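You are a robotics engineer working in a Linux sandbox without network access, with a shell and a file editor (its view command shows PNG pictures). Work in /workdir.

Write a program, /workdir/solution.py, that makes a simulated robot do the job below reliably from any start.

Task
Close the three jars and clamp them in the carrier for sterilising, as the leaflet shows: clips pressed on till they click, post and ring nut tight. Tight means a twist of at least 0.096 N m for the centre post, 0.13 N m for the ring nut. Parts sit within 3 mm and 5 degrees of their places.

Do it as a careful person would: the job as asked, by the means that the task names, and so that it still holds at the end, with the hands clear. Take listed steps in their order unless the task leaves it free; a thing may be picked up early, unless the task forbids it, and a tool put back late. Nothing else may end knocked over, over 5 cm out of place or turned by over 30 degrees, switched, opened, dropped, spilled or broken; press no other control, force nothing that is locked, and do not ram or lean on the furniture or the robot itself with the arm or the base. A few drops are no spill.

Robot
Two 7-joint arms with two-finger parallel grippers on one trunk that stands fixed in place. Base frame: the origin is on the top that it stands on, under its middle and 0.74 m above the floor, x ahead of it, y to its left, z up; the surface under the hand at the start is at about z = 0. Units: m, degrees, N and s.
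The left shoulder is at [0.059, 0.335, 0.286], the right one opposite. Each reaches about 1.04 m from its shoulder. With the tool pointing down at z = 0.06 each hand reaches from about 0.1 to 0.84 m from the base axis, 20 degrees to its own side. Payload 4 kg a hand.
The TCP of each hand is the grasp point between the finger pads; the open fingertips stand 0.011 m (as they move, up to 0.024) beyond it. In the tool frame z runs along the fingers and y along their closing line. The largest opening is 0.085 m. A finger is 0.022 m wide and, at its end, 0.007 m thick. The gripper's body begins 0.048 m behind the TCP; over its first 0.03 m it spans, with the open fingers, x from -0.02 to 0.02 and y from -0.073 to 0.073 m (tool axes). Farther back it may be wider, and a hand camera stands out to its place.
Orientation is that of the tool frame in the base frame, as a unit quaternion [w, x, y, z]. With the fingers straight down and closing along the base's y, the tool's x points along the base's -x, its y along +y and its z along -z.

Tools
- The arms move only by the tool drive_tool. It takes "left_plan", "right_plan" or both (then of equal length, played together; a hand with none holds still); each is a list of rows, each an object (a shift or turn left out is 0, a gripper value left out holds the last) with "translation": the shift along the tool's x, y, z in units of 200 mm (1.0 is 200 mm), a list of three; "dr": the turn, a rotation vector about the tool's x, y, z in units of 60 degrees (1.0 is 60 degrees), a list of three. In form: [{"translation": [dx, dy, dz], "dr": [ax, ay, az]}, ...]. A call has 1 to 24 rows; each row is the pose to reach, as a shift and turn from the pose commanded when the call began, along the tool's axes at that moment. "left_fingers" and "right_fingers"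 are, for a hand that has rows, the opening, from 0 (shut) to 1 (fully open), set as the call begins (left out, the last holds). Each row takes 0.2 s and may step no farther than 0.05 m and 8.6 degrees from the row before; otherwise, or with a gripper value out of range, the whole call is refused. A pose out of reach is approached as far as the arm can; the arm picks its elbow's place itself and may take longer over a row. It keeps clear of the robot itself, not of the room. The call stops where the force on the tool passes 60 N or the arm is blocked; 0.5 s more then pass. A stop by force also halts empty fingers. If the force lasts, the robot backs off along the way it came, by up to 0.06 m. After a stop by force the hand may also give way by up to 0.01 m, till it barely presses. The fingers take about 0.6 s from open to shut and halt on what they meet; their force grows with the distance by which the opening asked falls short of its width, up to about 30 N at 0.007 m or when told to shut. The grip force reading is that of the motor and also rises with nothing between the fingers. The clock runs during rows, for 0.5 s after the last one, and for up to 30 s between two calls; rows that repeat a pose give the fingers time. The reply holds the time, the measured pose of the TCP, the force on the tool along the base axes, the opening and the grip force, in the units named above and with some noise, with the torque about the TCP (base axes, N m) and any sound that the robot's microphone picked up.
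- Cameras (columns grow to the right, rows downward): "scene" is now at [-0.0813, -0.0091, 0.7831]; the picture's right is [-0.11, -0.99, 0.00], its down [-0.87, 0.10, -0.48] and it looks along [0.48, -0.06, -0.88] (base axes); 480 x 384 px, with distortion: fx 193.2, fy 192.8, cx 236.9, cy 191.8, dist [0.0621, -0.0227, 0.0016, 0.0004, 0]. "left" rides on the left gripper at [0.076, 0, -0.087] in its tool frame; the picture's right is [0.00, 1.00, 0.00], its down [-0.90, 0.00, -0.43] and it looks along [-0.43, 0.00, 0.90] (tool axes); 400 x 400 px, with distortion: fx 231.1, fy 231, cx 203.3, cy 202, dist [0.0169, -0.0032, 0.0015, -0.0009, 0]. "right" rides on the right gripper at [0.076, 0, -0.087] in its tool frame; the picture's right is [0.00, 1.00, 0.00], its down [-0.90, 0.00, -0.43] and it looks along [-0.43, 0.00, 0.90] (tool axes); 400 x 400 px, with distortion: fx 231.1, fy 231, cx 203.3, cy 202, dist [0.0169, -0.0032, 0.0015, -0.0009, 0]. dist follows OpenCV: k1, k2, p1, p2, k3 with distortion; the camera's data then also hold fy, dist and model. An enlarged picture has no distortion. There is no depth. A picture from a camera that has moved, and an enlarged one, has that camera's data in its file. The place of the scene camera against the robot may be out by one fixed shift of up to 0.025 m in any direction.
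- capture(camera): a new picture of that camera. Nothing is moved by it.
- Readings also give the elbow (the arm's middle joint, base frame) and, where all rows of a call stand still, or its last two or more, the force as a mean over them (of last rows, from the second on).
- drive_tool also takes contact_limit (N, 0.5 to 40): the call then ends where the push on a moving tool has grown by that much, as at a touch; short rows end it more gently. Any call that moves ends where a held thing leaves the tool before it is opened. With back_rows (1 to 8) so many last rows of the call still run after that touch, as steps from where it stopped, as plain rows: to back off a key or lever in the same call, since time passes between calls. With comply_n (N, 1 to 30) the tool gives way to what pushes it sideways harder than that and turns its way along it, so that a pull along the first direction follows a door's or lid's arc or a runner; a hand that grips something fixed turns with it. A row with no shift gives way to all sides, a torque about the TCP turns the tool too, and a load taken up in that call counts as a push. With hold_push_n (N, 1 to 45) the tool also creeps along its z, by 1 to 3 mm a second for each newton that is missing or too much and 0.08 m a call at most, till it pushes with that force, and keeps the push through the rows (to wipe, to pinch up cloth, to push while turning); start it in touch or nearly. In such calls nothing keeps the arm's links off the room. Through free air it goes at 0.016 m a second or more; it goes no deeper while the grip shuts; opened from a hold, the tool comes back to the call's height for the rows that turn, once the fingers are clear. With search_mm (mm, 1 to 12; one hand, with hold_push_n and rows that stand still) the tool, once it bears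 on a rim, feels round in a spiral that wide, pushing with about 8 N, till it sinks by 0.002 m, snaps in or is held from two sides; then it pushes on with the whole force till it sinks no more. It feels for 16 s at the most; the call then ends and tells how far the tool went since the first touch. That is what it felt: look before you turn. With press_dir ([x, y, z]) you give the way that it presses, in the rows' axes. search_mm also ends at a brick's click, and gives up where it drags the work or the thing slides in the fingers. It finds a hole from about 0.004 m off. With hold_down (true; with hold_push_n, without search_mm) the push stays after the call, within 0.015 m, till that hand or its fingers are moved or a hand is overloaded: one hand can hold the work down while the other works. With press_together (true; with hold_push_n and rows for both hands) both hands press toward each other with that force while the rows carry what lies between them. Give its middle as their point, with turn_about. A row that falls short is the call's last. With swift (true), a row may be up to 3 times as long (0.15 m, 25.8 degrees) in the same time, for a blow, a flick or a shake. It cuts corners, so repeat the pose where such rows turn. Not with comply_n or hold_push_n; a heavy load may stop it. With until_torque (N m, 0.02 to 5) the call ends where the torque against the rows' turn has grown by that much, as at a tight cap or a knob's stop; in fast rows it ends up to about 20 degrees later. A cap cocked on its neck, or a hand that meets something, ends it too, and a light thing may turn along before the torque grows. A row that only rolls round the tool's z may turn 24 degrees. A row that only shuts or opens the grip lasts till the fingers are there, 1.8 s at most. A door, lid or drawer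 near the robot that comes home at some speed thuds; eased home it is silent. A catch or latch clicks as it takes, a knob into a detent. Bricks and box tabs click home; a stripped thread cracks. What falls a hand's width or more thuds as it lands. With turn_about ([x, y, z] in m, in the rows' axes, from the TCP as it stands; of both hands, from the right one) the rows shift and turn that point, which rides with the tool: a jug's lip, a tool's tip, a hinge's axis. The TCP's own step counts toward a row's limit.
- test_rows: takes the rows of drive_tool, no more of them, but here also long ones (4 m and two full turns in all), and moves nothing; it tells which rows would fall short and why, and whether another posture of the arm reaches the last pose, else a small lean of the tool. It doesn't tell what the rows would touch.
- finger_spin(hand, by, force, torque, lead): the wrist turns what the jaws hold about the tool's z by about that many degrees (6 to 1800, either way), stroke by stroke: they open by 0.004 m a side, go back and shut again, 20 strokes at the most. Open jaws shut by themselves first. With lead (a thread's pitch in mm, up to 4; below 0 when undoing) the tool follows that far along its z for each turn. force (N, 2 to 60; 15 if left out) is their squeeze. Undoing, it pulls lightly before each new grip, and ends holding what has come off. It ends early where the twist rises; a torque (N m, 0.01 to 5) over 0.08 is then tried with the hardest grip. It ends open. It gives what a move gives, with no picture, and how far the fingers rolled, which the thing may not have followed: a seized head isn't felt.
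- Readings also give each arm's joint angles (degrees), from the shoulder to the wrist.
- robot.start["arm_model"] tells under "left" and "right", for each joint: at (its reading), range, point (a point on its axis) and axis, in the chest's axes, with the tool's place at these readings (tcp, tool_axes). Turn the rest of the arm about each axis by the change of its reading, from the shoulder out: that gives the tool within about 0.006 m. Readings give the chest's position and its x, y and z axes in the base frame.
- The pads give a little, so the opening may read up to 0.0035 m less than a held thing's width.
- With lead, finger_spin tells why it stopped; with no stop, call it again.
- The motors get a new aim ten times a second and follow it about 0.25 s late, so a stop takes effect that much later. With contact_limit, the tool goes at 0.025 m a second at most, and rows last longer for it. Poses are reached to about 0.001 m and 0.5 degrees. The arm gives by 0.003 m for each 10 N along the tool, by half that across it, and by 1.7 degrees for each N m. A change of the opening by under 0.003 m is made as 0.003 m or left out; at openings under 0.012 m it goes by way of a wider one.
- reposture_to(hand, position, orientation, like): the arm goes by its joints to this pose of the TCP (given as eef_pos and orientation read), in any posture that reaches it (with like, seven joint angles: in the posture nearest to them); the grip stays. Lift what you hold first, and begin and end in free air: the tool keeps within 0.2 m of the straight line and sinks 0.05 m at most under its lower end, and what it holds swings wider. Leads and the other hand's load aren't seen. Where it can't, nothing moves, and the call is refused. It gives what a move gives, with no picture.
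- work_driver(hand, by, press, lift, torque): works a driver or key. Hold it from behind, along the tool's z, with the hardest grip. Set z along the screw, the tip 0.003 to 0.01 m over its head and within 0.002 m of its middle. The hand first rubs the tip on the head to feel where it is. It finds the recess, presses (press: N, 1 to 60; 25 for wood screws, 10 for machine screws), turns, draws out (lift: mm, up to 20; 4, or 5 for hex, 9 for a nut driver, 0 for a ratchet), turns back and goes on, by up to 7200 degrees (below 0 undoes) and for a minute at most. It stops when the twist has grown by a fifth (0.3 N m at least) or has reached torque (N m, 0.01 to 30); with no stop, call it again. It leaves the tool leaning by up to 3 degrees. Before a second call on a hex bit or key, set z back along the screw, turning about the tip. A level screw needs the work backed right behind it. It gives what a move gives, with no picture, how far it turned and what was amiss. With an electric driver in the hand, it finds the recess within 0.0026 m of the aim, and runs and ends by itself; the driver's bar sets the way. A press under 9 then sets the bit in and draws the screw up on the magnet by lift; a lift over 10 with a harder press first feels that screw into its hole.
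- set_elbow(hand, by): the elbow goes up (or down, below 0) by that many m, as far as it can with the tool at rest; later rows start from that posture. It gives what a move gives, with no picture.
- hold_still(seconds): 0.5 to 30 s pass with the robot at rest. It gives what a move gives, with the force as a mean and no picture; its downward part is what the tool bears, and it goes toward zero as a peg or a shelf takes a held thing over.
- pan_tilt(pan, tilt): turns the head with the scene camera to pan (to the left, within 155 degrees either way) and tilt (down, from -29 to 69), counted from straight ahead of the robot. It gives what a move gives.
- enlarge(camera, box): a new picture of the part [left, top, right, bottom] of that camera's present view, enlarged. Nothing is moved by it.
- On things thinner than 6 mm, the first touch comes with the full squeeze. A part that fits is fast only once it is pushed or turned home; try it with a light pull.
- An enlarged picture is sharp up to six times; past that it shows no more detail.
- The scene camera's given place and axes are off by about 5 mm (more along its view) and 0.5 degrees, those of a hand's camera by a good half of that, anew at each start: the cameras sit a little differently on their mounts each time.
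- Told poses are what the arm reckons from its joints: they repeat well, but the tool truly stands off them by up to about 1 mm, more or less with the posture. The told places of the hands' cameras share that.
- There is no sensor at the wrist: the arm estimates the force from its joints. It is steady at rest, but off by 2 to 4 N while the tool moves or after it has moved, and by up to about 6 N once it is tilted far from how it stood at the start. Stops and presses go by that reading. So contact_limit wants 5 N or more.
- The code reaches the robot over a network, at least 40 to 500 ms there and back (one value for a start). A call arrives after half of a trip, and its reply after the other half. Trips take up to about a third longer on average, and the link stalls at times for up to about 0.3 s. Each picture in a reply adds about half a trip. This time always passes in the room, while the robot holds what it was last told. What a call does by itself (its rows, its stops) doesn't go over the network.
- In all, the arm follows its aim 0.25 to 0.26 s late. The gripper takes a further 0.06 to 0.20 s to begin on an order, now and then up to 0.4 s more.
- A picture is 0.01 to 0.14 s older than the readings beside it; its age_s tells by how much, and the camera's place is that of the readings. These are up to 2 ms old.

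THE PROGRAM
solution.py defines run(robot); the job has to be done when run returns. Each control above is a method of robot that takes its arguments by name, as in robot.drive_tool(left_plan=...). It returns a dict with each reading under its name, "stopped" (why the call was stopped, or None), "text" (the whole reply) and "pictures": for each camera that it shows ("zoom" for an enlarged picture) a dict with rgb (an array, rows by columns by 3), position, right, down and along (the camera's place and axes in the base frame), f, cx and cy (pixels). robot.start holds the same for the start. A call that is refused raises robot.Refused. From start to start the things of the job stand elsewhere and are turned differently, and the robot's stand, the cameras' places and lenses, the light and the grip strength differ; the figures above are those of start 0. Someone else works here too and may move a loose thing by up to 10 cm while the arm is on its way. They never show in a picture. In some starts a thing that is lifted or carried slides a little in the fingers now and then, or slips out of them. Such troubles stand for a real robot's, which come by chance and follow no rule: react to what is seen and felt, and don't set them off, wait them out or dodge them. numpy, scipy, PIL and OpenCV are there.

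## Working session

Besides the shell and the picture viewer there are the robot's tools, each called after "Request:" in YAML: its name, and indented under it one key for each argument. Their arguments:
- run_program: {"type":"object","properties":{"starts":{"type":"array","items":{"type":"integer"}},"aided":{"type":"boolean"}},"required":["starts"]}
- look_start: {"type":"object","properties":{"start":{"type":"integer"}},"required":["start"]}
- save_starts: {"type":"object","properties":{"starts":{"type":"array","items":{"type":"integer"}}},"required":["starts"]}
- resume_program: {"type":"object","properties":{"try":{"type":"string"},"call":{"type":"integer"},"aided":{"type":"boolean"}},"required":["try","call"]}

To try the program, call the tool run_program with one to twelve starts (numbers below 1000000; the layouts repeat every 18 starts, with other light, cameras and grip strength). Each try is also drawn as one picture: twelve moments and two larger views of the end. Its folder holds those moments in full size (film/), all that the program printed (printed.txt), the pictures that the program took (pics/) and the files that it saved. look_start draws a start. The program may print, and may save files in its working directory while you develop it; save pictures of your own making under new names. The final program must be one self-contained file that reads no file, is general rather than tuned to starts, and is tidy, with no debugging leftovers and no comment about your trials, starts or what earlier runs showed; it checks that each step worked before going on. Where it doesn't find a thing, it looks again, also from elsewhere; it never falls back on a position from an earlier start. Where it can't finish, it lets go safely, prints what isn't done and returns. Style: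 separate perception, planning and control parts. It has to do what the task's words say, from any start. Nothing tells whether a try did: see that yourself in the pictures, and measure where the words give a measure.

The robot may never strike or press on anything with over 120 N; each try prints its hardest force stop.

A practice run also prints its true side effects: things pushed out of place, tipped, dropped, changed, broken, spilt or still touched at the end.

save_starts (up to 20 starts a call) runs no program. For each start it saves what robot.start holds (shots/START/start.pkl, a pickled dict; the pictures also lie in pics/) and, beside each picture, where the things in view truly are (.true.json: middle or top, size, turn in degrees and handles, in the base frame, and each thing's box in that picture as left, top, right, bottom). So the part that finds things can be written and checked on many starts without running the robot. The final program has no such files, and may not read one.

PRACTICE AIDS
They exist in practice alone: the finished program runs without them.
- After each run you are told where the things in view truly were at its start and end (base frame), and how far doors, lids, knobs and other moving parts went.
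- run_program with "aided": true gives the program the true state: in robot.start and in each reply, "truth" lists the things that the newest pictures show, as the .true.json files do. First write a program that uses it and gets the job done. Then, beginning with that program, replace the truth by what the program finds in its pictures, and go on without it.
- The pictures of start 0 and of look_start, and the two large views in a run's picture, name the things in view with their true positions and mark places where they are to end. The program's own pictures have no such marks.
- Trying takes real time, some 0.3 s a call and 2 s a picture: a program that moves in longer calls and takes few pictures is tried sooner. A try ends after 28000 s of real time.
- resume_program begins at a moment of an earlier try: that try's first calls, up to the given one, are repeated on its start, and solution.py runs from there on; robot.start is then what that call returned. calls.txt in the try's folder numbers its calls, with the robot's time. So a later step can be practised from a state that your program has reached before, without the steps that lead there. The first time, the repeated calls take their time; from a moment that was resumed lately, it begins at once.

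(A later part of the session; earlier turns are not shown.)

```bash
cd /workdir; cat src/46_grips.py src/48_moves.py
```

```text
# ======================================================================================
# Planning: grips
# ======================================================================================

DOWN = np.diag([-1.0, 1, -1, 1])
BACK_OFF = 0.045


def backed_off(tool, distance=BACK_OFF):
    return tool @ shift(0, 0, -distance)


def lifted(pose, height):
    return shift(0, 0, height) @ pose


def pitch(tools):
    return angle_between(tools[..., :3, 2], -Z)


class Grip:
    """A way to hold a kind of part: the tool's pose in the part's frame, and the width between the pads.

    seats tells whether the part can be fitted to its place with this grip. approach is the tool's pose before
    the fingers close; where it differs, they turn the part in line as they do.
    """

    def __init__(self, fingertips, width, seats, cost):
        self.pose = self.approach = backed_off(fingertips, fingertip(width))
        self.width, self.opening, self.seats, self.cost = width, min(width + 12 * MM, FULL_OPENING), seats, cost

    def askew(self, axis, angle):
        twin = copy.copy(self)
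        twin.approach = self.pose @ turned_about(np.eye(4), (fingertip(self.width) - 6 * MM) * Z, axis, angle)
        twin.opening, twin.cost = self.opening + 0.35 * MM * angle, self.cost + 5 * angle
        return twin

    def fits_round(self, kind):
        """Whether the open hand comes in without touching the part."""
        way = np.array([inverse(backed_off(self.approach, back)) for back in (0, 0.01, 0.02)])
        return nearest(empty_hand(self.opening).solids, carry(way, kind.surface)).min() > 2 * MM


def grip_family(width, tips, turns=range(0, 360, 15), axes=np.eye(4), seats=False, cost=0):
    """Grips from above some axes, closing along their y and turned about their z.

    Each tip gives the tool's lean towards x and the x and z of the fingertips; lengths are in millimetres.
    """
    return [Grip(axes @ turn(Z, angle) @ shift(x * MM, 0, z * MM) @ turn(Y, lean) @ DOWN, width * MM, seats, cost)
            for angle in turns for lean, x, z in tips]


def both_ways(*tips):
    return [(side * lean, side * x, z) for lean, x, z in tips for side in ((1, -1) if lean else (1,))]


def leg_pinches():
    """Grips on one leg of a clip, from its edge or its tip; they get it out of a corner."""
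    tips = [(lean, 11 * np.cos(np.radians(lean)) - 22.5, 11 * np.sin(np.radians(lean)) - 5.5) for lean in range(0, 91, 15)]
    tips += [(-15, -9, -2.7), (-30, -6, 0)]
    return [grip for leg, side, flip in itertools.product((1, -1), repeat=3) for grip in grip_family(
        3.6, [(flip * lean, flip * x, z) for lean, x, z in tips], (90 - 90 * flip,),
        frame(leg * 32.2 * MM * X, -side * X, side * Y), cost=150)]


ALONG_X, ALONG_Y = (90, 270), (0, 180)
GRIPS = {
    POST: grip_family(18, [(0, 0, 70)], seats=True) + grip_family(18, [(35, 1, 66), (45, 0, 66), (55, -1, 66), (90, -7, 55)]),
    JAR: grip_family(62, [(0, 0, 58)], seats=True) + grip_family(62, both_ways((15, 0, 59)), seats=True, cost=40)
    + grip_family(55, [(40, 0, 20), (47, -3, 22), (55, -5, 26)] + both_ways((70, -8, 30), (90, -8, 36), (110, -8, 40))),
    SEAL: grip_family(10, [(0, 44.5, -4), (-15, 45.1, -1.2), (-25, 45.5, 0.6), (-35, 45.5, 2.5)], (0,), seats=True)
    + grip_family(10, [(0, -44.5, -4), (15, -45.1, -1.2), (25, -45.5, 0.6), (35, -45.5, 2.5)], (180,), seats=True, cost=60)
    + grip_family(10, [(0, 42.5, 0.7), (-15, 42.8, 3.5), (-25, 43, 5.3)], (0,), seats=True, cost=400),
    LID: grip_family(61.4, [(0, 0, 2.5)], seats=True)
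    + grip_family(61.4, both_ways((15, -3, 5), (25, -4, 6.7), (35, -5, 8.5), (45, -5.5, 10)), seats=True, cost=60),
    CLIP: grip_family(18, [(0, 0, 28.8)], ALONG_X, seats=True)
    + grip_family(68, both_ways((35, 3.5, 12), (45, 2.3, 12), (55, 0.8, 13), (70, -1.7, 16), (90, -5.5, 15), (110, -1.7, 16)), ALONG_X)
    + grip_family(18, both_ways((35, 3.5, 32.3), (45, 2.3, 34.8), (90, -5.5, 40.5)), ALONG_X, cost=40)
    + grip_family(14, both_ways((0, 0, 20), (15, 0, 21), (30, 0, 22), (45, 0, 22)), ALONG_Y)
    + [grip for side in (1, -1) for grip in grip_family(
        14, both_ways((0, 0, -5.5), (15, 0, -2.7), (28, 0, -0.4)), ALONG_Y, shift(0, 0, 33 * MM) @ turn(X, side * 90))]
    + leg_pinches(),
    HOLDER: grip_family(28, both_ways((0, 0, 5.5), (15, 0, 8.2)), seats=True),
    NUT: grip_family(6.4, [(0, 0, 19)], ALONG_Y, seats=True) + grip_family(6.4, both_ways((25, 0, 32)), ALONG_Y)
    + grip_family(27.8, both_ways((75, -3, 7.5), (90, -6, 7), (105, -4, 6)), range(0, 360, 10)),
}
SAFE_LEANS = {NUT: (0, 12, 22), JAR: (0, 10)}


@functools.cache
def skew_grips(kind):
    """Grips that come in askew on the thin places of a kind, for where there is no room for any other."""
    grips = [grip.askew(turn(Y, way)[:3, 0], angle) for grip in GRIPS[kind] if grip.width < 15 * MM
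             for angle in (18, 33) for way in range(0, 360, 45)]
    return [grip for grip in grips if grip.fits_round(kind)]


# ======================================================================================
# Planning: the assembly and the moves that build it
# ======================================================================================

ANY_YAW = range(0, 360, 15)
MAX_PITCH, MAX_SLOPE = 60, 32
GRIP_ROOM = 2.5 * MM


class Seat:
    """The place of one part: an offset from its base, and the yaws it may have, in the carrier's axes.

    rise is the height above that place at which the part comes clear of it. Lengths are given in millimetres.
    """

    def __init__(self, kind, carrier, base, offset, rise, yaws=ANY_YAW):
        self.kind, self.carrier, self.base, self.yaws = kind, carrier, base, yaws
        self.offset, self.rise, self.part = np.array(offset) * MM, rise * MM, None

    def support(self):
        return self.base.part if self.base else self.carrier

    def poses(self):
        origin = frame(self.support().pose[:3, 3], self.carrier.pose[:3, 1], Z) @ shift(self.offset)
        return np.array([origin @ turn(Z, yaw) for yaw in self.yaws])

    def nearest_pose(self, pose):
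        """The pose on the seat that is turned most like a given one."""
        if self.yaws is ANY_YAW:
            return frame(self.poses()[0, :3, 3], pose[:3, 1], Z)
        return min(self.poses(), key=lambda goal: gap(pose, goal)[1])


def assembly(carrier):
    """The seats, in the order of the leaflet."""
    post = Seat(POST, carrier, None, (0, 0, 14.3), 14.7)
    jars = [Seat(JAR, carrier, None, ring[:3, 3] / MM + 8.7 * Z, 14) for ring in RING_PLACES]
    holder = Seat(HOLDER, carrier, post, (0, 0, 97), 27.3, (0, 120, 240))
    return [post, *jars,
            *(Seat(SEAL, carrier, jar, (0, 0, 70.5), 9.5, [bearing(jar.offset)]) for jar in jars),
            *(Seat(LID, carrier, jar, (0, 0, 73), 7) for jar in jars),
            *(Seat(CLIP, carrier, jar, (0, 0, 63), 25, (30, 210)) for jar in jars),
            holder, Seat(NUT, carrier, holder, (0, 0, 16.2), 11.1)]


def way_in(kind, goal):
    """The poses through which a part comes to its seat, to be let go in the last of them.

    A seal fits too closely to go on level. With its far side tipped up, its inner edge by the tab is
    hooked against the jar's neck; that leaves all the play to the far side, which is then rolled down.
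    """
    if kind is not SEAL:
        return [goal]
    return [goal @ shift((23.1 + outward) * MM, 0, height * MM) @ turn(Y, lean) @ shift(-23.1 * MM, 0, 0)
            for outward, height, lean in ((3.5, 13.5, 12), (3.5, 4, 12), (-2.3, 3.2, 12), (-2.3, 1.3, 0))]


def resting_on(kind, attitude, spot):
    """The pose in which a kind, turned as given, has its middle over a spot and touches that spot's level."""
    pose = shift(spot) @ attitude @ shift(-kind.middle)
    return lifted(pose, spot[2] - carry(pose, kind.hull)[:, 2].min())


def come_to_rest(kind, pose):
    """The pose that a part takes on the board once it is let go: that of the nearest of its rests."""
    up = max((pose[:3, :3] @ (rest * (side, side, 1)) for rest in kind.rests for side in (1, -1)), key=lambda up: up[2])
    attitude = turn(np.cross(up, Z), angle_between(up, Z)) @ shift(-pose[:3, 3]) @ pose
    return resting_on(kind, attitude, np.r_[carry(pose, kind.middle)[:2], BOARD_TOP])


def with_up(up):
    """Attitudes, turned all ways, in which a direction of a part points up."""
    return [turn(Z, yaw) @ inverse(frame(np.zeros(3), np.cross(up, Z + 0.1 * X), up)) for yaw in range(0, 360, 30)]


def spun_level(part):
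    """A part's pose, where it is round spun about its axis till its y is level."""
    if part.kind.period or part.tilt() < 3:
        return part.pose
    return frame(part.pose[:3, 3], np.cross(Z, part.pose[:3, 2]), part.pose[:3, 2])


class Move:
    """An arm comes along a way, takes a part with a grip and sets it down at one of the goals: on its seat, or on the board."""

    def __init__(self, arm, part, grip, way, goals, cost, seats):
        self.arm, self.part, self.grip, self.way = arm, part, grip, way
        self.goals, self.cost, self.seats = goals, cost, seats


class Planner:
    """Finds the next move that brings a part nearer to its seat. It rates no more than PATIENCE poses for each way."""

    PATIENCE = 2500
    SPOTS = np.r_[grid(ticks(-0.125, 0.125, 0.05), (-0.27, -0.23, -0.19, -0.15, 0.15, 0.19, 0.23), (BOARD_TOP,)),
                  grid((-0.115,), (-0.1, -0.05, 0, 0.05, 0.1), (BOARD_TOP,))]

    def __init__(self, space):
        self.space, self.failed, self.rated, self.patience = space, [], {}, self.PATIENCE

    def usable(self, arm, tools):
        """Whether the hand points far enough down, closes nearly level and is within reach."""
        level = np.abs(tools[:, 2, 1]) < np.sin(np.radians(MAX_SLOPE))
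        return (pitch(tools) < MAX_PITCH) & level & arm.kinematics.within_reach(tools)

    def grip_room(self, part, grip, tool):
        """The least clearance of the hand as it closes, lifts and comes in."""
        room = self.space.hand_room(np.array([tool, lifted(tool, 0.02)]), empty_hand(grip.width), [part]).min()
        if room < GRIP_ROOM:
            return room
        way = np.array([backed_off(tool, back) for back in (0, 0.015, 0.03, BACK_OFF)])
        return min(room, self.space.hand_room(way, empty_hand(grip.opening), [part]).min())

    def rate(self, arm, part, grip, tool):
        """The hand's clearance with a grip at a pose, and the arm's stances for it."""
        key = arm, part, grip.width, *np.round(tool[:3].ravel(), 4)
        if key not in self.rated:
            room = self.grip_room(part, grip, tool)
            self.rated[key] = room, arm.router.stances(tool) if room > GRIP_ROOM else (np.zeros((0, 7)), np.zeros(0))
            self.patience -= 1
        return self.rated[key]

    def holds(self, arm, part, grips, tools, costs, posture):
        """Ways to hold a part with the tool in some poses, each with its grip: (cost, index, posture), the likelier first."""
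        costs = costs + 0.5 * pitch(tools) + 300 * np.abs(tools[:, 2, 1])
        turns = Rotation.from_matrix(tools[:, :3, :3] @ arm.kinematics.forward(posture[None])[0][0, :3, :3].T).magnitude()
        order = np.argsort(costs + 0.3 * np.degrees(turns))
        self.patience -= 0.5
        for index in itertools.takewhile(lambda _: self.patience > 0, order[self.usable(arm, tools)[order]]):
            room, stances = self.rate(arm, part, grips[index], tools[index])
            effort, taken = easiest(stances, posture)
            if np.isfinite(effort):
                yield costs[index] + 15000 * max(0, 0.009 - room) + 0.7 * effort, index, taken

    def picks(self, arm, part, grips):
        """The grips with which an arm can take a part: (cost, grip, posture), in batches with the best first."""
        part.pose = spun_level(part)
        costs = np.array([grip.cost + 300 * self.failed.count((arm, part, grip)) for grip in grips])
        tools = part.pose @ np.reshape([grip.approach for grip in grips], (-1, 4, 4))
        holds = self.holds(arm, part, grips, tools, costs, arm.posture) if grips else iter(())
        while batch := sorted(itertools.islice(holds, 16), key=lambda hold: hold[0]):
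            yield from ((cost, grips[index], posture) for cost, index, posture in batch)

    def places(self, arm, part, grip, goals, posture):
        """Goals at which a part so held can be set down: (cost, goal), the best first."""
        costs = 3 * angle_between(goals[:, :3, 2], Z)
        holds = self.holds(arm, part, [grip] * len(goals), goals @ grip.pose, costs, posture)
        return [(cost, goals[index]) for cost, index, _ in sorted(itertools.islice(holds, 12), key=lambda hold: hold[0])]

    def way_to(self, part, grip):
        """The tool's poses as it comes from above the clutter, takes a part and lifts it."""
        tool = part.pose @ grip.approach
        height = self.space.clutter() + 5 * MM - empty_hand(grip.opening).lowest(backed_off(tool)[None])[0]
        return [lifted(backed_off(tool), max(height, 0)), backed_off(tool), tool, lifted(tool, 0.03)]

    def can_take(self, arm, part, grip, way):
        """Whether the arm can go all the way, and the part has room to turn in line with the fingers."""
        turned = carry(way[2] @ inverse(grip.pose), part.kind.outline)
        return (nearest(self.space.ground + self.space.furniture, turned).min() > -3 * MM
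                and np.isfinite(arm.router.able_for(arm.kinematics.postures(way[0]), way)).any())

    def best_move(self, arm, part, grips, goals, seats=False):
        moves = []
        for cost, grip, posture in self.picks(arm, part, grips):
            way, places = self.way_to(part, grip), self.places(arm, part, grip, goals, posture)
            if places and self.can_take(arm, part, grip, way):
                moves.append(Move(arm, part, grip, way, [goal for _, goal in places], cost + places[0][0], seats))
            if len(moves) == 3:
                break
        return min(moves, key=lambda move: move.cost, default=None)

    def spots(self, arm, part, count=3):
        """Free places on the board where an arm works at ease."""
        spots = carry(self.space.board, self.SPOTS)
        room = nearest(self.space.solids([part]), spots + 0.01 * Z)
        room = np.minimum(room, self.space.furniture_room(spots) - 0.04) - part.kind.radius
        free = (room > 0.012) & (norm((spots - arm.kinematics.shoulder)[:, :2]) > 0.3)
        order = np.argsort(norm(self.SPOTS - (0.01, 0.2 * arm.sign, 0)) - 6 * np.minimum(room, 0.04))
        return spots[order[free[order]][:count]]

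    def seating(self, arm, part, seat):
        return self.best_move(arm, part, [grip for grip in GRIPS[part.kind] if grip.seats], seat.poses(), seats=True)

    def relocation(self, arm, part, grips, attitudes, leads_on):
        """A move to a spot on the board, in one of some attitudes, from which the part can be taken further."""
        goals = [resting_on(part.kind, attitude, spot) for spot in self.spots(arm, part) for attitude in attitudes]
        move = self.best_move(arm, part, grips, np.array(goals)) if goals else None
        if not move:
            return None
        pose, good = part.pose, []
        for goal in move.goals:
            part.pose = come_to_rest(part.kind, goal)
            if len(good) < 3 and leads_on():
                good.append(goal)
        part.pose, move.goals = pose, good
        return move if good else None

    def standing_up(self, arm, part, seat):
        """A move that leaves a part standing, or leaning so little that it comes to stand."""
        attitudes = [turn(Z, yaw) @ turn(heading(way), lean) for lean in SAFE_LEANS.get(part.kind, (0,))
                     for way in range(0, 360, 30 if lean else 360) for yaw in range(0, 360, 30)]
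        return self.relocation(arm, part, GRIPS[part.kind], attitudes, lambda: self.seating(arm, part, seat))

    def laying_aside(self, arm, part, seat, grips=None):
        """A move that leaves a part lying flat, or else as it lies now, but so that it can be seated or stood up next."""
        flat = [attitude for rest in part.kind.rests[1:2] if abs(rest[2]) < 0.5
                for side in (1, -1) for attitude in with_up(rest * (side, side, 1))]
        moves = (self.relocation(arm, part, GRIPS[part.kind] if grips is None else grips, attitudes,
                                 lambda: self.seating(arm, part, seat) or self.standing_up(arm, part, seat))
                 for attitudes in (flat, with_up(part.pose[2, :3])))
        return next(filter(None, moves), None)

    def digging_out(self, arm, part, seat):
        return self.laying_aside(arm, part, seat, skew_grips(part.kind))

    def next_move(self, seat, arms_for):
        """The simplest move for any of the loose parts that belong on a seat; one that lies on the carrier goes first."""
        self.rated.clear()
        parts = self.space.loose(seat.kind)
        parts = [part for part in parts if norm((part.middle() - seat.carrier.middle())[:2]) < CARRIER.radius] or parts
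        ways = [(choice, way) for choice in (0, 1) for way in (self.seating, self.standing_up, self.laying_aside)]
        for choice, way in ways + [(0, self.digging_out), (1, self.digging_out)]:
            moves = []
            for part in parts:
                self.patience = self.PATIENCE
                moves.append(way(arms_for(part.middle())[choice], part, seat))
            if any(moves):
                return min(filter(None, moves), key=lambda move: move.cost)
        raise Unreachable(f"no {seat.kind.name} can be reached")
```

```bash
cd /workdir; cat src/34_search.py
```

```text
# ======================================================================================
# Perception: searching pictures for a part
# ======================================================================================

PATCH = 0.08


def ball_directions(count):
    height = ticks(-1, 1, 2 / count)
    angle = np.pi * (3 - np.sqrt(5)) * np.arange(count)
    return np.c_[np.sqrt(1 - height ** 2)[:, None] * np.c_[np.cos(angle), np.sin(angle)], height]


def thinned(items, count):
    return items[np.linspace(0, len(items) - 1, count).astype(int)]


def stretches(features, count):
    """Weights (count, n) that average over groups of like rows, the groups being grown from far-apart seeds."""
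    seeds = [features[norm(features - features.mean(0)).argmax()]]
    while len(seeds) < count:
        seeds.append(features[norm(features[:, None] - np.array(seeds)).min(1).argmax()])
    for _ in range(4):
        weights = np.exp(-(norm(features - np.array(seeds)[:, None]) / 0.3) ** 2) + 1e-12
        weights /= weights.sum(0)
        weights /= weights.sum(1, keepdims=True)
        seeds = weights @ features
    return weights


class Template:
    """For each side from which a kind may be seen, a sample of the edges that show, sorted into stretches."""

    SIDES = ball_directions(150)
    STRETCHES = 7

    def __init__(self, kind):
        eyes = kind.middle + 0.3 * self.SIDES[:, None]
        points, tangents = outline(kind.edges, np.eye(4), eyes)
        shows = norm(np.cross(tangents, unit(points - eyes))) > 0.6
        shows[shows] = ~hidden(points[shows], np.broadcast_to(eyes, points.shape)[shows], kind.opaque)
        self.kind, self.weights = kind, []
        self.samples = np.array([thinned(np.flatnonzero(row), 64) for row in shows])
        for side, seen, sample in zip(self.SIDES, points, self.samples):
            flat = frame(kind.middle, Z, side)[:3, :2]
            doubled = 2 * np.arctan2(*(tangents[sample] @ flat).T)
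            features = np.c_[seen[sample] @ flat / kind.radius, 0.4 * np.cos(doubled), 0.4 * np.sin(doubled)]
            self.weights.append(stretches(features, self.STRETCHES))
        self.weights = np.array(self.weights)
        inner = grid(*(ticks(low, high, 2.5 * MM) for low, high in kind.extents))
        self.core = thinned(inner[nearest(kind.opaque or kind.solids, inner) < -0.7 * MM], 23) if kind.colour else None

    def project(self, poses, picture):
        """For each pose the edge points that show, the directions of their normals, and the stretches' weights."""
        eye = picture.pose[:3, 3]
        sides = (np.einsum("nji,nj->ni", poses[:, :3, :3], eye - carry(poses, self.kind.middle)) @ self.SIDES.T).argmax(1)
        points, tangents = outline(self.kind.edges[self.samples[sides]], poses, eye)
        along = picture.project(points + MM * tangents) - picture.project(points)
        normals = np.round(np.arctan2(along[..., 0], -along[..., 1]) / np.pi * EDGE_DIRECTIONS)
        return points, normals.astype(np.int32) % EDGE_DIRECTIONS, self.weights[sides]


@functools.cache
def template(kind):
    return Template(kind)


def weighted_samples(picture, maps, points, layers, weights, shifts):
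    """Sums (poses, sums, shifts) over what some layers of maps hold where shifted points show in a picture."""
    maps[:, [0, -1]] = maps[:, :, [0, -1]] = 0
    points, moves = np.float32(carry(inverse(picture.pose), points))[..., None], np.float32(shifts @ picture.pose[:3, :3]).T
    sums, (_, height, width) = [], maps.shape
    for batch in np.array_split(np.arange(len(points)), len(points) * len(shifts) // 2000 + 1):
        scale = np.float32(picture.f) / np.maximum(points[batch, :, 2] + moves[2], 0.01)
        column, row = (np.clip((points[batch, :, k] + moves[k]) * scale + np.float32(picture.centre[k] + 0.5),
                               0, size - 1).astype(np.int32) for k, size in enumerate((width, height)))
        sums.append(np.float32(weights[batch]) @ maps.take((layers[batch, :, None] * height + row) * width + column))
    return np.concatenate(sums)


class Scan:
    """Rates many poses of a part at once, by its colour and by the edges within a tolerance of its outline."""

    def __init__(self, pictures, tolerance):
        self.edges, self.colours = {}, {}
        for picture in pictures:
            distance = (picture.pose[2, 3] - 0.02) / max(-picture.pose[2, 2], 0.5)
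            self.edges[picture] = picture.edge_maps(max(1, round(tolerance * picture.f / distance)))

    def blank(self, points):
        """Disregards what the pictures show within the outline of some points."""
        for picture, maps in self.edges.items():
            if (carry(inverse(picture.pose), points)[:, 2] > 0.02).all():
                covered = np.zeros(maps.shape[1:], np.uint8)
                cv2.fillConvexPoly(covered, cv2.convexHull(picture.project(points).astype(np.int32)), 1)
                maps[:, cv2.dilate(covered, np.ones((7, 7))) > 0] = 0

    def edge_share(self, kind, poses, shifts, picture):
        """How much of the outline shows; a stretch that is missing altogether counts heavily."""
        shares = weighted_samples(picture, self.edges[picture], *template(kind).project(poses, picture), shifts)
        return np.exp(np.log(np.maximum(shares, 0) + 0.03).mean(1)) - 0.03

    def colour_share(self, kind, poses, shifts, picture):
        if (picture, kind.colour) not in self.colours:
            self.colours[picture, kind.colour] = picture.colour_map(*kind.colour)[None]
        points = carry(poses, template(kind).core)
        layers = np.zeros(points.shape[:2], np.int32)
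        return weighted_samples(picture, self.colours[picture, kind.colour], points, layers,
                                layers[:, None] + 1 / layers.shape[1], shifts)[:, 0]

    def rate(self, kind, poses, shifts):
        """The rating of each pose, moved by each shift."""
        total, views = np.zeros((len(poses), len(shifts))), np.zeros(len(shifts))
        middles = carry(poses, kind.middle).mean(0) + shifts
        around = middles + 0.8 * kind.radius * np.array([X, Y, -X, -Y])[:, None]
        for picture in self.edges:
            weight = picture.inside(picture.project(around)).mean(0) ** 3
            in_view = weight > 0.1
            if in_view.any():
                rating = self.edge_share(kind, poses, shifts[in_view], picture)
                if kind.colour:
                    rating += 0.3 * self.colour_share(kind, poses, shifts[in_view], picture)
                total[:, in_view] += weight[in_view] * rating
                views += weight * in_view
        return total / np.maximum(views, 0.4)


@functools.cache
def attitudes(kind, leans=(0,)):
    """Poses of a kind in all its rests and turns, with its middle above the origin and its foot at z = 0."""
    poses = []
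    for rest in kind.rests:
        level = inverse(frame(np.zeros(3), np.cross(rest, X + 0.1 * Y), rest)) @ shift(-kind.middle)
        span = norm(np.cross(kind.hull - kind.middle, rest)).max()
        for yaw in ticks(0, kind.period if abs(rest[2]) == 1 else 360, np.degrees(7 * MM / span)):
            poses += [turn(heading(yaw + way), lean) @ turn(Z, yaw) @ level
                      for lean in leans for way in range(0, 360, 45 if lean else 360)]
    poses = np.array(poses)
    poses[:, 2, 3] -= carry(poses, kind.hull)[..., 2].min(1)
    return poses


def difference(kind, a, b):
    """How far two poses of a kind differ, as far as its shape lets one tell."""
    return nearest(kind.solids, carry(inverse(a) @ b, kind.outline)).max()


def peaks(kind, scan, poses, shifts, count, apart):
    """The best rated of some poses and shifts, none of them like a better one."""
    ratings = scan.rate(kind, poses, shifts)
    found = []
    for index in np.argsort(-ratings.max(1))[:30 * count]:
        pose = shift(shifts[ratings[index].argmax()]) @ poses[index]
        if len(found) < count and all(difference(kind, pose, other) > apart for other in found):
            found.append(pose)
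    return found


def polished(kind, scan, pose):
    """Climbs from a pose to a better rated one nearby; gives the rating and that pose."""
    for step in (2.5 * MM, 1.5 * MM, 1.0 * MM):
        middle, moves = carry(pose, kind.middle), grid(*[(-1, 0, 1)] * 3)
        poses = np.tile(np.eye(4), (len(moves), 1, 1))
        poses[:, :3, :3] = Rotation.from_rotvec(1.5 * step / kind.radius * moves).as_matrix()
        poses = shift(middle) @ poses @ shift(-middle) @ pose
        ratings = scan.rate(kind, poses, step * moves)
        best = np.unravel_index(ratings.argmax(), ratings.shape)
        pose = shift(step * moves[best[1]]) @ poses[best[0]]
    return ratings.max(), pose


def guesses(kind, point, pictures, spread=0.014):
    """Likely poses of a kind that rests in any attitude near a point: (rating, pose), the best first."""
    across = ticks(-spread, spread, 3.5 * MM)
    rough = peaks(kind, Scan(pictures, 2.2 * MM), shift(point) @ attitudes(kind, (0, 13, 26)),
                  grid(across, across, (-5 * MM, 0, 5 * MM)), 12, 3 * MM)
    scan = Scan(pictures, 1.0 * MM)
    return sorted((polished(kind, scan, pose) for pose in rough), key=lambda guess: -guess[0])


def clarity(fit):
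    """How well a fit shows the part itself, and not just edges of other things: about 1 where it is there."""
    scan, here = Scan([trace.picture for trace in fit.traces], 0.6 * MM), (fit.kind, fit.pose[None], np.zeros((1, 3)))
    if not scan.edges:
        return 0.0
    share = np.mean([scan.edge_share(*here, picture) for picture in scan.edges])
    colour = np.mean([scan.colour_share(*here, picture) for picture in scan.edges]) if fit.kind.colour else 1
    return np.sqrt(fit.score * max(share, 0)) * min(1, colour / 0.3) / {JAR: 0.27, LID: 0.4}.get(fit.kind, 0.5)


def identify(kind, point, pictures, blockers=()):
    """The best fit of a kind that rests in any attitude near a point."""
    return max((Fit(kind, pose, pictures, reaches=Fit.REACHES[1:], blockers=blockers)
                for _, pose in guesses(kind, point, pictures)[:3]), key=lambda fit: fit.score)


def sightings(kind, scan, places, leans=(0,)):
    """Where in the square patches round some places a kind may lie: (rating, pose), the best first."""
    across = ticks(-PATCH / 2, PATCH / 2, 3.4 * MM)
    shifts, poses, found = grid(across, across, (0,)), attitudes(kind, leans), []
    for place in places:
        ratings = scan.rate(kind, shift(place) @ poses, shifts)
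        best = ratings.max(0).reshape(len(across), -1)
        for index in np.flatnonzero((best == ndimage.maximum_filter(best, 7)) & (best > 0.1)):
            found.append((best.flat[index], shift(place + shifts[index]) @ poses[ratings[:, index].argmax()]))
    return sorted(found, key=lambda sighting: -sighting[0])
```

```bash
cd /workdir; ls runs | tail -8; cat tools/lg.sh; ls runs/021_start11 | head -40; grep -n "tighten\|until_torque" runs/021_start11/log.txt | cut -c1-230 | tail -24
```

```text
018_start0
019_start0
020_start0
020_start4
021_start11
021_start14
021_start4
021_start9
#!/bin/bash
# lg.sh RUN FROM TO [width]: the log between two calls, compact
awk -v a=$2 -v b=$3 '{split($0,x,/[\[|]/); if (x[2]>=a && x[2]<=b) print}' /workdir/runs/$1/log.txt | sed -E "s/ +/ /g; s/\[ /[/g; s/'//g; s/stopped in row ([0-9]+) \((left|right) hand\): /STOP\1 /; s/the force on the tool changed by as much as was asked.*/touch]/; s/; the commanded pose.*//; s/\[?joints allow a turn[^]]*\]?\]?//; s/contact_limit/cl/" | cut -c1-${4:-170}
calls.txt
film
film.png
log.txt
o
p
pics
printed.txt
solution.py
state1093.pkl
state211.pkl
state242.pkl
state293.pkl
state320.pkl
state409.pkl
state436.pkl
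state462.pkl
state490.pkl
state517.pkl
state544.pkl
state571.pkl
state638.pkl
state739.pkl
state821.pkl
state846.pkl
1000:[1012|1816s]     . drive l 24 {'until_torque': 0.2} [404.9 -55.3 188.3] F [-4.1, 3.6, -0.7] Mz 0.07 o 0.0067 g 29.5 
1003:[1015|1824s]     . drive l 24 {'until_torque': 0.2} [405.2 -54.3 187.8] F [-2.2, 4.5, -0.4] Mz 0.01 o 0.0067 g 29.4 
1007:[1019|1840s]     . drive l 24 {'until_torque': 0.2} [405.8 -55.1 188.1] F [-4.9, 2.5, -0.1] Mz 0.04 o 0.0067 g 29.4 
1010:[1022|1849s]     . drive l 24 {'until_torque': 0.2} [405.7 -54.9 187.7] F [-1.1, 4.6, 0.0] Mz 0.08 o 0.0067 g 30.1 
1014:[1026|1862s]     . drive l 24 {'until_torque': 0.2} [405.8 -54.9 187.9] F [-4.9, 3.4, -0.2] Mz 0.03 o 0.0067 g 29.8 
1017:[1029|1871s]     . drive l 24 {'until_torque': 0.2} [405.6 -54.9 187.6] F [0.6, 0.6, -1.2] Mz 0.05 o 0.0067 g 29.6 
1021:[1033|1885s]     . drive l 24 {'until_torque': 0.2} [405.4 -55.2 186.5] F [-3.6, 1.1, -0.6] Mz 0.0 o 0.0067 g 29.9 
1024:[1036|1892s]     . drive l 24 {'until_torque': 0.2} [405.9 -55.  186.3] F [0.1, 1.7, -1.1] Mz -0.07 o 0.0067 g 30.1 
1028:[1040|1907s]     . drive l 24 {'until_torque': 0.2} [405.9 -55.1 186.1] F [-3.7, 0.7, -0.6] Mz -0.07 o 0.0067 g 30.1 
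1031:[1043|1915s]     . drive l 24 {'until_torque': 0.2} [405.8 -55.5 186.3] F [1.3, 1.2, -0.6] Mz -0.05 o 0.0067 g 29.6 
1035:[1047|1929s]     . drive l 24 {'until_torque': 0.2} [405.8 -55.2 185.6] F [-4.3, 1.0, 0.5] Mz -0.07 o 0.0067 g 30.0 
1038:[1050|1937s]     . drive l 24 {'until_torque': 0.2} [406.  -55.2 185.5] F [1.0, 1.1, 0.3] Mz 0.04 o 0.0067 g 29.3 
1042:[1054|1951s]     . drive l 24 {'until_torque': 0.2} [406.3 -55.3 184.9] F [-2.3, 1.6, 0.6] Mz 0.02 o 0.0067 g 29.4 
1045:[1057|1960s]     . drive l 24 {'until_torque': 0.2} [406.6 -55.6 184.8] F [1.6, 0.1, -0.1] Mz -0.02 o 0.0067 g 29.8 ['stopped in row 18 (left hand): the torque grew by the amount asked; the commanded pose is now the measured 
1049:[1061|1975s]     . drive l 24 {'until_torque': 0.2} [406.8 -53.3 184.7] F [2.2, 0.0, -1.1] Mz -0.04 o 0.0067 g 29.9 
1052:[1064|1982s]     . drive l 24 {'until_torque': 0.2} [406.8 -55.7 184.4] F [1.7, 1.2, -1.1] Mz -0.02 o 0.0067 g 30.0 
1056:[1068|1998s]     . drive l 24 {'until_torque': 0.2} [406.7 -53.3 184.4] F [2.0, -0.3, -1.0] Mz 0.02 o 0.0067 g 29.6 
1059:[1071|2006s]     . drive l 24 {'until_torque': 0.2} [406.8 -55.4 183.6] F [1.5, 0.1, -0.1] Mz 0.03 o 0.0067 g 29.3 
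1063:[1075|2021s]     . drive l 24 {'until_torque': 0.2} [406.9 -53.4 183.6] F [2.3, 0.7, 0.0] Mz -0.11 o 0.0067 g 30.3 
1066:[1078|2032s]     . drive l 24 {'until_torque': 0.2} [406.7 -55.5 182.9] F [3.6, -2.2, -0.6] Mz -0.1 o 0.0067 g 29.9 
1070:[1082|2047s]     . drive l 24 {'until_torque': 0.2} [406.5 -53.3 182.2] F [3.2, -0.1, -1.0] Mz 0.04 o 0.0067 g 29.1 
1073:[1085|2052s]     . drive l 24 {'until_torque': 0.2} [406.7 -54.4 182.1] F [1.1, 0.8, -1.2] Mz -0.14 o 0.0067 g 29.6 ['stopped in row 10 (left hand): the torque grew by the amount asked; the commanded pose is now the measured 
1076:[1088|2055s]     . drive l 24 {'until_torque': 0.2} [406.7 -54.5 182.1] F [-0.2, 0.6, -1.4] Mz 0.01 o 0.0067 g 29.7 ['stopped in row 3 (left hand): the torque grew by the amount asked; the commanded pose is now the measured o
1077:[1088|2055s] tighten 2467 90 90 90 90 90 90 90 90 90 90 90 90 90 90 90 90 62! 90 90 90 90 90 90 90 29! 4! True
```

```bash
cd /workdir; grep -n "until_torque\|tighten" runs/021_start9/log.txt | cut -c1-260 | sed -n 1,60p
```

```text
250:[290|780s] tighten 1656 720 711! 2! True
906:[904|1831s]     . drive l 24 {'until_torque': 0.2} [404.6 -54.4 188.6] F [-4.1, 6.2, -0.2] Mz -0.05 o 0.0068 g 34.0 
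910:[908|1846s]     . drive l 24 {'until_torque': 0.2} [404.9 -56.5 188.4] F [-2.6, 3.1, 0.0] Mz 0.06 o 0.0068 g 33.4 
913:[911|1856s]     . drive l 24 {'until_torque': 0.2} [405.1 -54.6 188. ] F [-2.6, 5.4, 0.7] Mz -0.2 o 0.0068 g 34.1 
917:[915|1868s]     . drive l 24 {'until_torque': 0.2} [406.7 -56.4 188. ] F [0.7, 1.2, -0.4] Mz -0.11 o 0.0068 g 33.9 ['stopped in row 8 (left hand): the torque grew by the amount asked; the commanded pose is now the measured one']
920:[918|1879s]     . drive l 24 {'until_torque': 0.2} [404.3 -56.2 187.6] F [-1.0, 3.5, -0.4] Mz -0.1 o 0.0068 g 34.3 
923:[921|1889s]     . drive l 24 {'until_torque': 0.2} [404.  -53.3 187.3] F [0.9, 5.3, -1.6] Mz 0.02 o 0.0068 g 34.6 
927:[925|1904s]     . drive l 24 {'until_torque': 0.2} [404.5 -56.2 187. ] F [-0.9, 3.5, -0.5] Mz 0.03 o 0.0068 g 33.6 
930:[928|1912s]     . drive l 24 {'until_torque': 0.2} [404.4 -53.6 186.6] F [0.7, 5.0, 0.3] Mz 0.01 o 0.0068 g 33.7 
934:[932|1927s]     . drive l 24 {'until_torque': 0.2} [404.6 -56.6 186.3] F [0.8, 3.3, -0.8] Mz -0.15 o 0.0068 g 33.6 
937:[935|1936s]     . drive l 24 {'until_torque': 0.2} [404.6 -53.8 186.1] F [1.2, 5.3, -0.5] Mz 0.0 o 0.0068 g 33.9 
941:[939|1951s]     . drive l 24 {'until_torque': 0.2} [404.7 -56.6 185.7] F [-0.3, 3.7, -0.7] Mz 0.06 o 0.0068 g 34.0 
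944:[942|1959s]     . drive l 24 {'until_torque': 0.2} [404.6 -53.8 185.3] F [-0.3, 4.3, -0.7] Mz 0.02 o 0.0068 g 33.6 
948:[946|1976s]     . drive l 24 {'until_torque': 0.2} [404.8 -56.6 185.2] F [0.0, 4.8, 0.2] Mz -0.04 o 0.0068 g 33.8 
951:[949|1982s]     . drive l 24 {'until_torque': 0.2} [404.  -55.9 184.9] F [0.0, 2.8, -1.4] Mz 0.06 o 0.0068 g 33.3 ['stopped in row 10 (left hand): the torque grew by the amount asked; the commanded pose is now the measured one']
955:[953|1993s]     . drive l 24 {'until_torque': 0.2} [406.1 -55.6 185.2] F [0.3, 2.5, -0.1] Mz -0.17 o 0.0068 g 34.0 ['stopped in row 4 (left hand): the torque grew by the amount asked; the commanded pose is now the measured one']
956:[953|1993s] tighten 2253 90 90 90 25! 90 90 90 90 90 90 90 90 90 32! 7! False
959:[956|2001s]     . drive l 24 {'until_torque': 1.0} [405.7 -55.2 185.4] F [2.9, -1.2, -0.9] Mz -0.03 o 0.0068 g 33.5 
963:[960|2015s]     . drive l 24 {'until_torque': 1.0} [407.3 -55.6 185.9] F [4.0, 0.4, 0.2] Mz -0.17 o 0.0068 g 33.5 
966:[963|2024s]     . drive l 24 {'until_torque': 1.0} [405.5 -55.1 186.3] F [3.6, 0.5, -0.7] Mz -0.17 o 0.0068 g 34.2 
970:[967|2039s]     . drive l 24 {'until_torque': 1.0} [406.8 -55.4 186.2] F [1.9, -0.1, -1.4] Mz -0.01 o 0.0068 g 33.8 
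973:[970|2047s]     . drive l 24 {'until_torque': 1.0} [405.4 -55.3 186.2] F [3.1, 0.8, -0.1] Mz -0.07 o 0.0068 g 34.4 
977:[974|2061s]     . drive l 24 {'until_torque': 1.0} [406.5 -55.7 186.4] F [3.4, 0.1, -0.9] Mz -0.02 o 0.0068 g 33.6 
980:[977|2070s]     . drive l 24 {'until_torque': 1.0} [405.3 -55.3 187.1] F [2.7, -1.0, -0.7] Mz -0.01 o 0.0068 g 34.1 
984:[981|2084s]     . drive l 24 {'until_torque': 1.0} [406.7 -55.8 187.3] F [2.9, 1.0, -1.4] Mz -0.19 o 0.0068 g 33.8 
987:[984|2093s]     . drive l 24 {'until_torque': 1.0} [405.4 -55.1 187.4] F [4.0, 0.3, -1.7] Mz -0.15 o 0.0068 g 34.3 
991:[988|2107s]     . drive l 24 {'until_torque': 1.0} [406.6 -55.5 187.7] F [3.5, 0.1, -1.0] Mz -0.02 o 0.0068 g 33.8 
994:[991|2116s]     . drive l 24 {'until_torque': 1.0} [405.2 -55.  188. ] F [2.2, 0.0, -0.1] Mz 0.06 o 0.0068 g 33.5 
998:[995|2130s]     . drive l 24 {'until_torque': 1.0} [406.2 -55.7 188.6] F [0.2, 1.9, -1.1] Mz -0.06 o 0.0068 g 34.0 
1001:[998|2139s]     . drive l 24 {'until_torque': 1.0} [405.1 -54.6 188.6] F [2.0, 1.9, -0.5] Mz -0.07 o 0.0068 g 33.5 
1005:[1002|2154s]     . drive l 24 {'until_torque': 1.0} [406.  -55.3 188.9] F [-0.7, 1.6, -0.5] Mz -0.15 o 0.0068 g 33.7 
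1050:[1044|2232s]     . drive l 24 {'until_torque': 0.2} [404.5 -56.2 188.9] F [-3.5, 4.0, 1.4] Mz -0.05 o 0.0068 g 33.7 
1054:[1048|2249s]     . drive l 24 {'until_torque': 0.2} [405.7 -55.6 188.4] F [-0.5, 4.5, 1.3] Mz -0.09 o 0.0068 g 33.7 
1057:[1051|2259s]     . drive l 24 {'until_torque': 0.2} [405.1 -56.6 188.1] F [0.8, 2.6, 0.4] Mz -0.02 o 0.0068 g 34.0 ['stopped in row 17 (left hand): the torque grew by the amount asked; the commanded pose is now the measured one']
1060:[1054|2267s]     . drive l 24 {'until_torque': 0.2} [404.7 -55.1 187.7] F [-2.4, 5.6, -0.1] Mz -0.04 o 0.0068 g 33.7 
1064:[1058|2283s]     . drive l 24 {'until_torque': 0.2} [405.2 -56.4 187.3] F [0.6, 2.4, 0.0] Mz 0.03 o 0.0068 g 33.6 
1067:[1061|2291s]     . drive l 24 {'until_torque': 0.2} [405.3 -55.4 186.7] F [-1.7, 2.6, 0.3] Mz -0.05 o 0.0068 g 33.9 
1071:[1065|2306s]     . drive l 24 {'until_torque': 0.2} [405.2 -56.9 187.1] F [0.0, 1.9, 0.1] Mz -0.08 o 0.0068 g 34.0 
1074:[1068|2314s]     . drive l 24 {'until_torque': 0.2} [404.8 -55.1 186.9] F [-1.5, 2.4, -0.7] Mz -0.03 o 0.0068 g 33.8 
1078:[1072|2329s]     . drive l 24 {'until_torque': 0.2} [405.2 -56.8 186.3] F [0.7, 1.6, -0.8] Mz -0.06 o 0.0068 g 33.8 
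1081:[1075|2339s]     . drive l 24 {'until_torque': 0.2} [405.2 -55.3 185.6] F [-2.3, 3.9, -0.4] Mz -0.18 o 0.0068 g 34.2 
1085:[1079|2349s]     . drive l 24 {'until_torque': 0.2} [406.3 -56.7 185.9] F [1.0, 2.6, -1.1] Mz -0.1 o 0.0068 g 34.5 ['stopped in row 6 (left hand): the torque grew by the amount asked; the commanded pose is now the measured one']
1088:[1082|2354s]     . drive l 24 {'until_torque': 0.2} [406.2 -56.8 185.8] F [0.9, 1.3, -1.0] Mz -0.17 o 0.0068 g 34.1 ['stopped in row 5 (left hand): the torque grew by the amount asked; the commanded pose is now the measured one']
1089:[1082|2354s] tighten 2339 90 90 59! 90 90 90 90 90 90 90 17! 13! False
1092:[1085|2362s]     . drive l 24 {'until_torque': 1.0} [406.5 -55.8 186.1] F [0.3, 3.4, 1.1] Mz -0.23 o 0.0068 g 33.8 
1096:[1089|2377s]     . drive l 24 {'until_torque': 1.0} [406.  -56.4 186.2] F [0.7, 1.5, -0.6] Mz -0.17 o 0.0068 g 34.3 
1099:[1092|2386s]     . drive l 24 {'until_torque': 1.0} [406.3 -55.9 186.6] F [0.7, 2.0, -0.4] Mz -0.11 o 0.0068 g 34.0 
1103:[1096|2400s]     . drive l 24 {'until_torque': 1.0} [406.3 -56.5 187.3] F [0.3, 1.0, -1.0] Mz 0.01 o 0.0068 g 34.2 
1106:[1099|2409s]     . drive l 24 {'until_torque': 1.0} [406.2 -55.8 187.6] F [-0.3, 4.4, -1.4] Mz -0.24 o 0.0068 g 34.0 
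1110:[1103|2424s]     . drive l 24 {'until_torque': 1.0} [406.1 -56.7 187.8] F [0.5, 2.0, -0.3] Mz -0.19 o 0.0068 g 33.9 
1113:[1106|2432s]     . drive l 24 {'until_torque': 1.0} [406.6 -55.8 187.9] F [0.7, 4.7, -0.4] Mz -0.07 o 0.0068 g 33.9 
1117:[1110|2447s]     . drive l 24 {'until_torque': 1.0} [406.4 -56.9 188.3] F [-0.8, 2.8, -0.6] Mz -0.09 o 0.0068 g 33.9 
1120:[1113|2456s]     . drive l 24 {'until_torque': 1.0} [406.7 -56.  188.7] F [0.4, 4.9, -0.9] Mz -0.04 o 0.0068 g 33.7 
1124:[1117|2470s]     . drive l 24 {'until_torque': 1.0} [406.5 -56.8 189.2] F [0.4, 1.1, 0.0] Mz -0.16 o 0.0068 g 34.0 
1127:[1120|2478s]     . drive l 24 {'until_torque': 1.0} [406.6 -56.3 189.1] F [0.9, 1.3, -1.1] Mz -0.06 o 0.0068 g 33.8 
1172:[1162|2544s]     . drive l 24 {'until_torque': 0.2} [406.4 -57.6 188.6] F [1.4, 1.6, -1.0] Mz -0.03 o 0.0068 g 33.7 ['stopped in row 11 (left hand): the torque grew by the amount asked; the commanded pose is now the measured one']
1175:[1165|2549s]     . drive l 24 {'until_torque': 0.2} [405.9 -57.7 188.5] F [0.7, 0.6, 0.1] Mz 0.14 o 0.0068 g 33.8 ['stopped in row 7 (left hand): the torque grew by the amount asked; the commanded pose is now the measured one']
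1176:[1165|2549s] tighten 2353 34! 24! False
1179:[1168|2558s]     . drive l 24 {'until_torque': 1.0} [407.4 -57.  188.8] F [0.5, 5.3, 0.1] Mz -0.02 o 0.0068 g 33.9 
1182:[1171|2567s]     . drive l 24 {'until_torque': 1.0} [406.7 -54.7 188.7] F [-3.1, 3.6, 0.5] Mz -0.12 o 0.0068 g 33.6 
```

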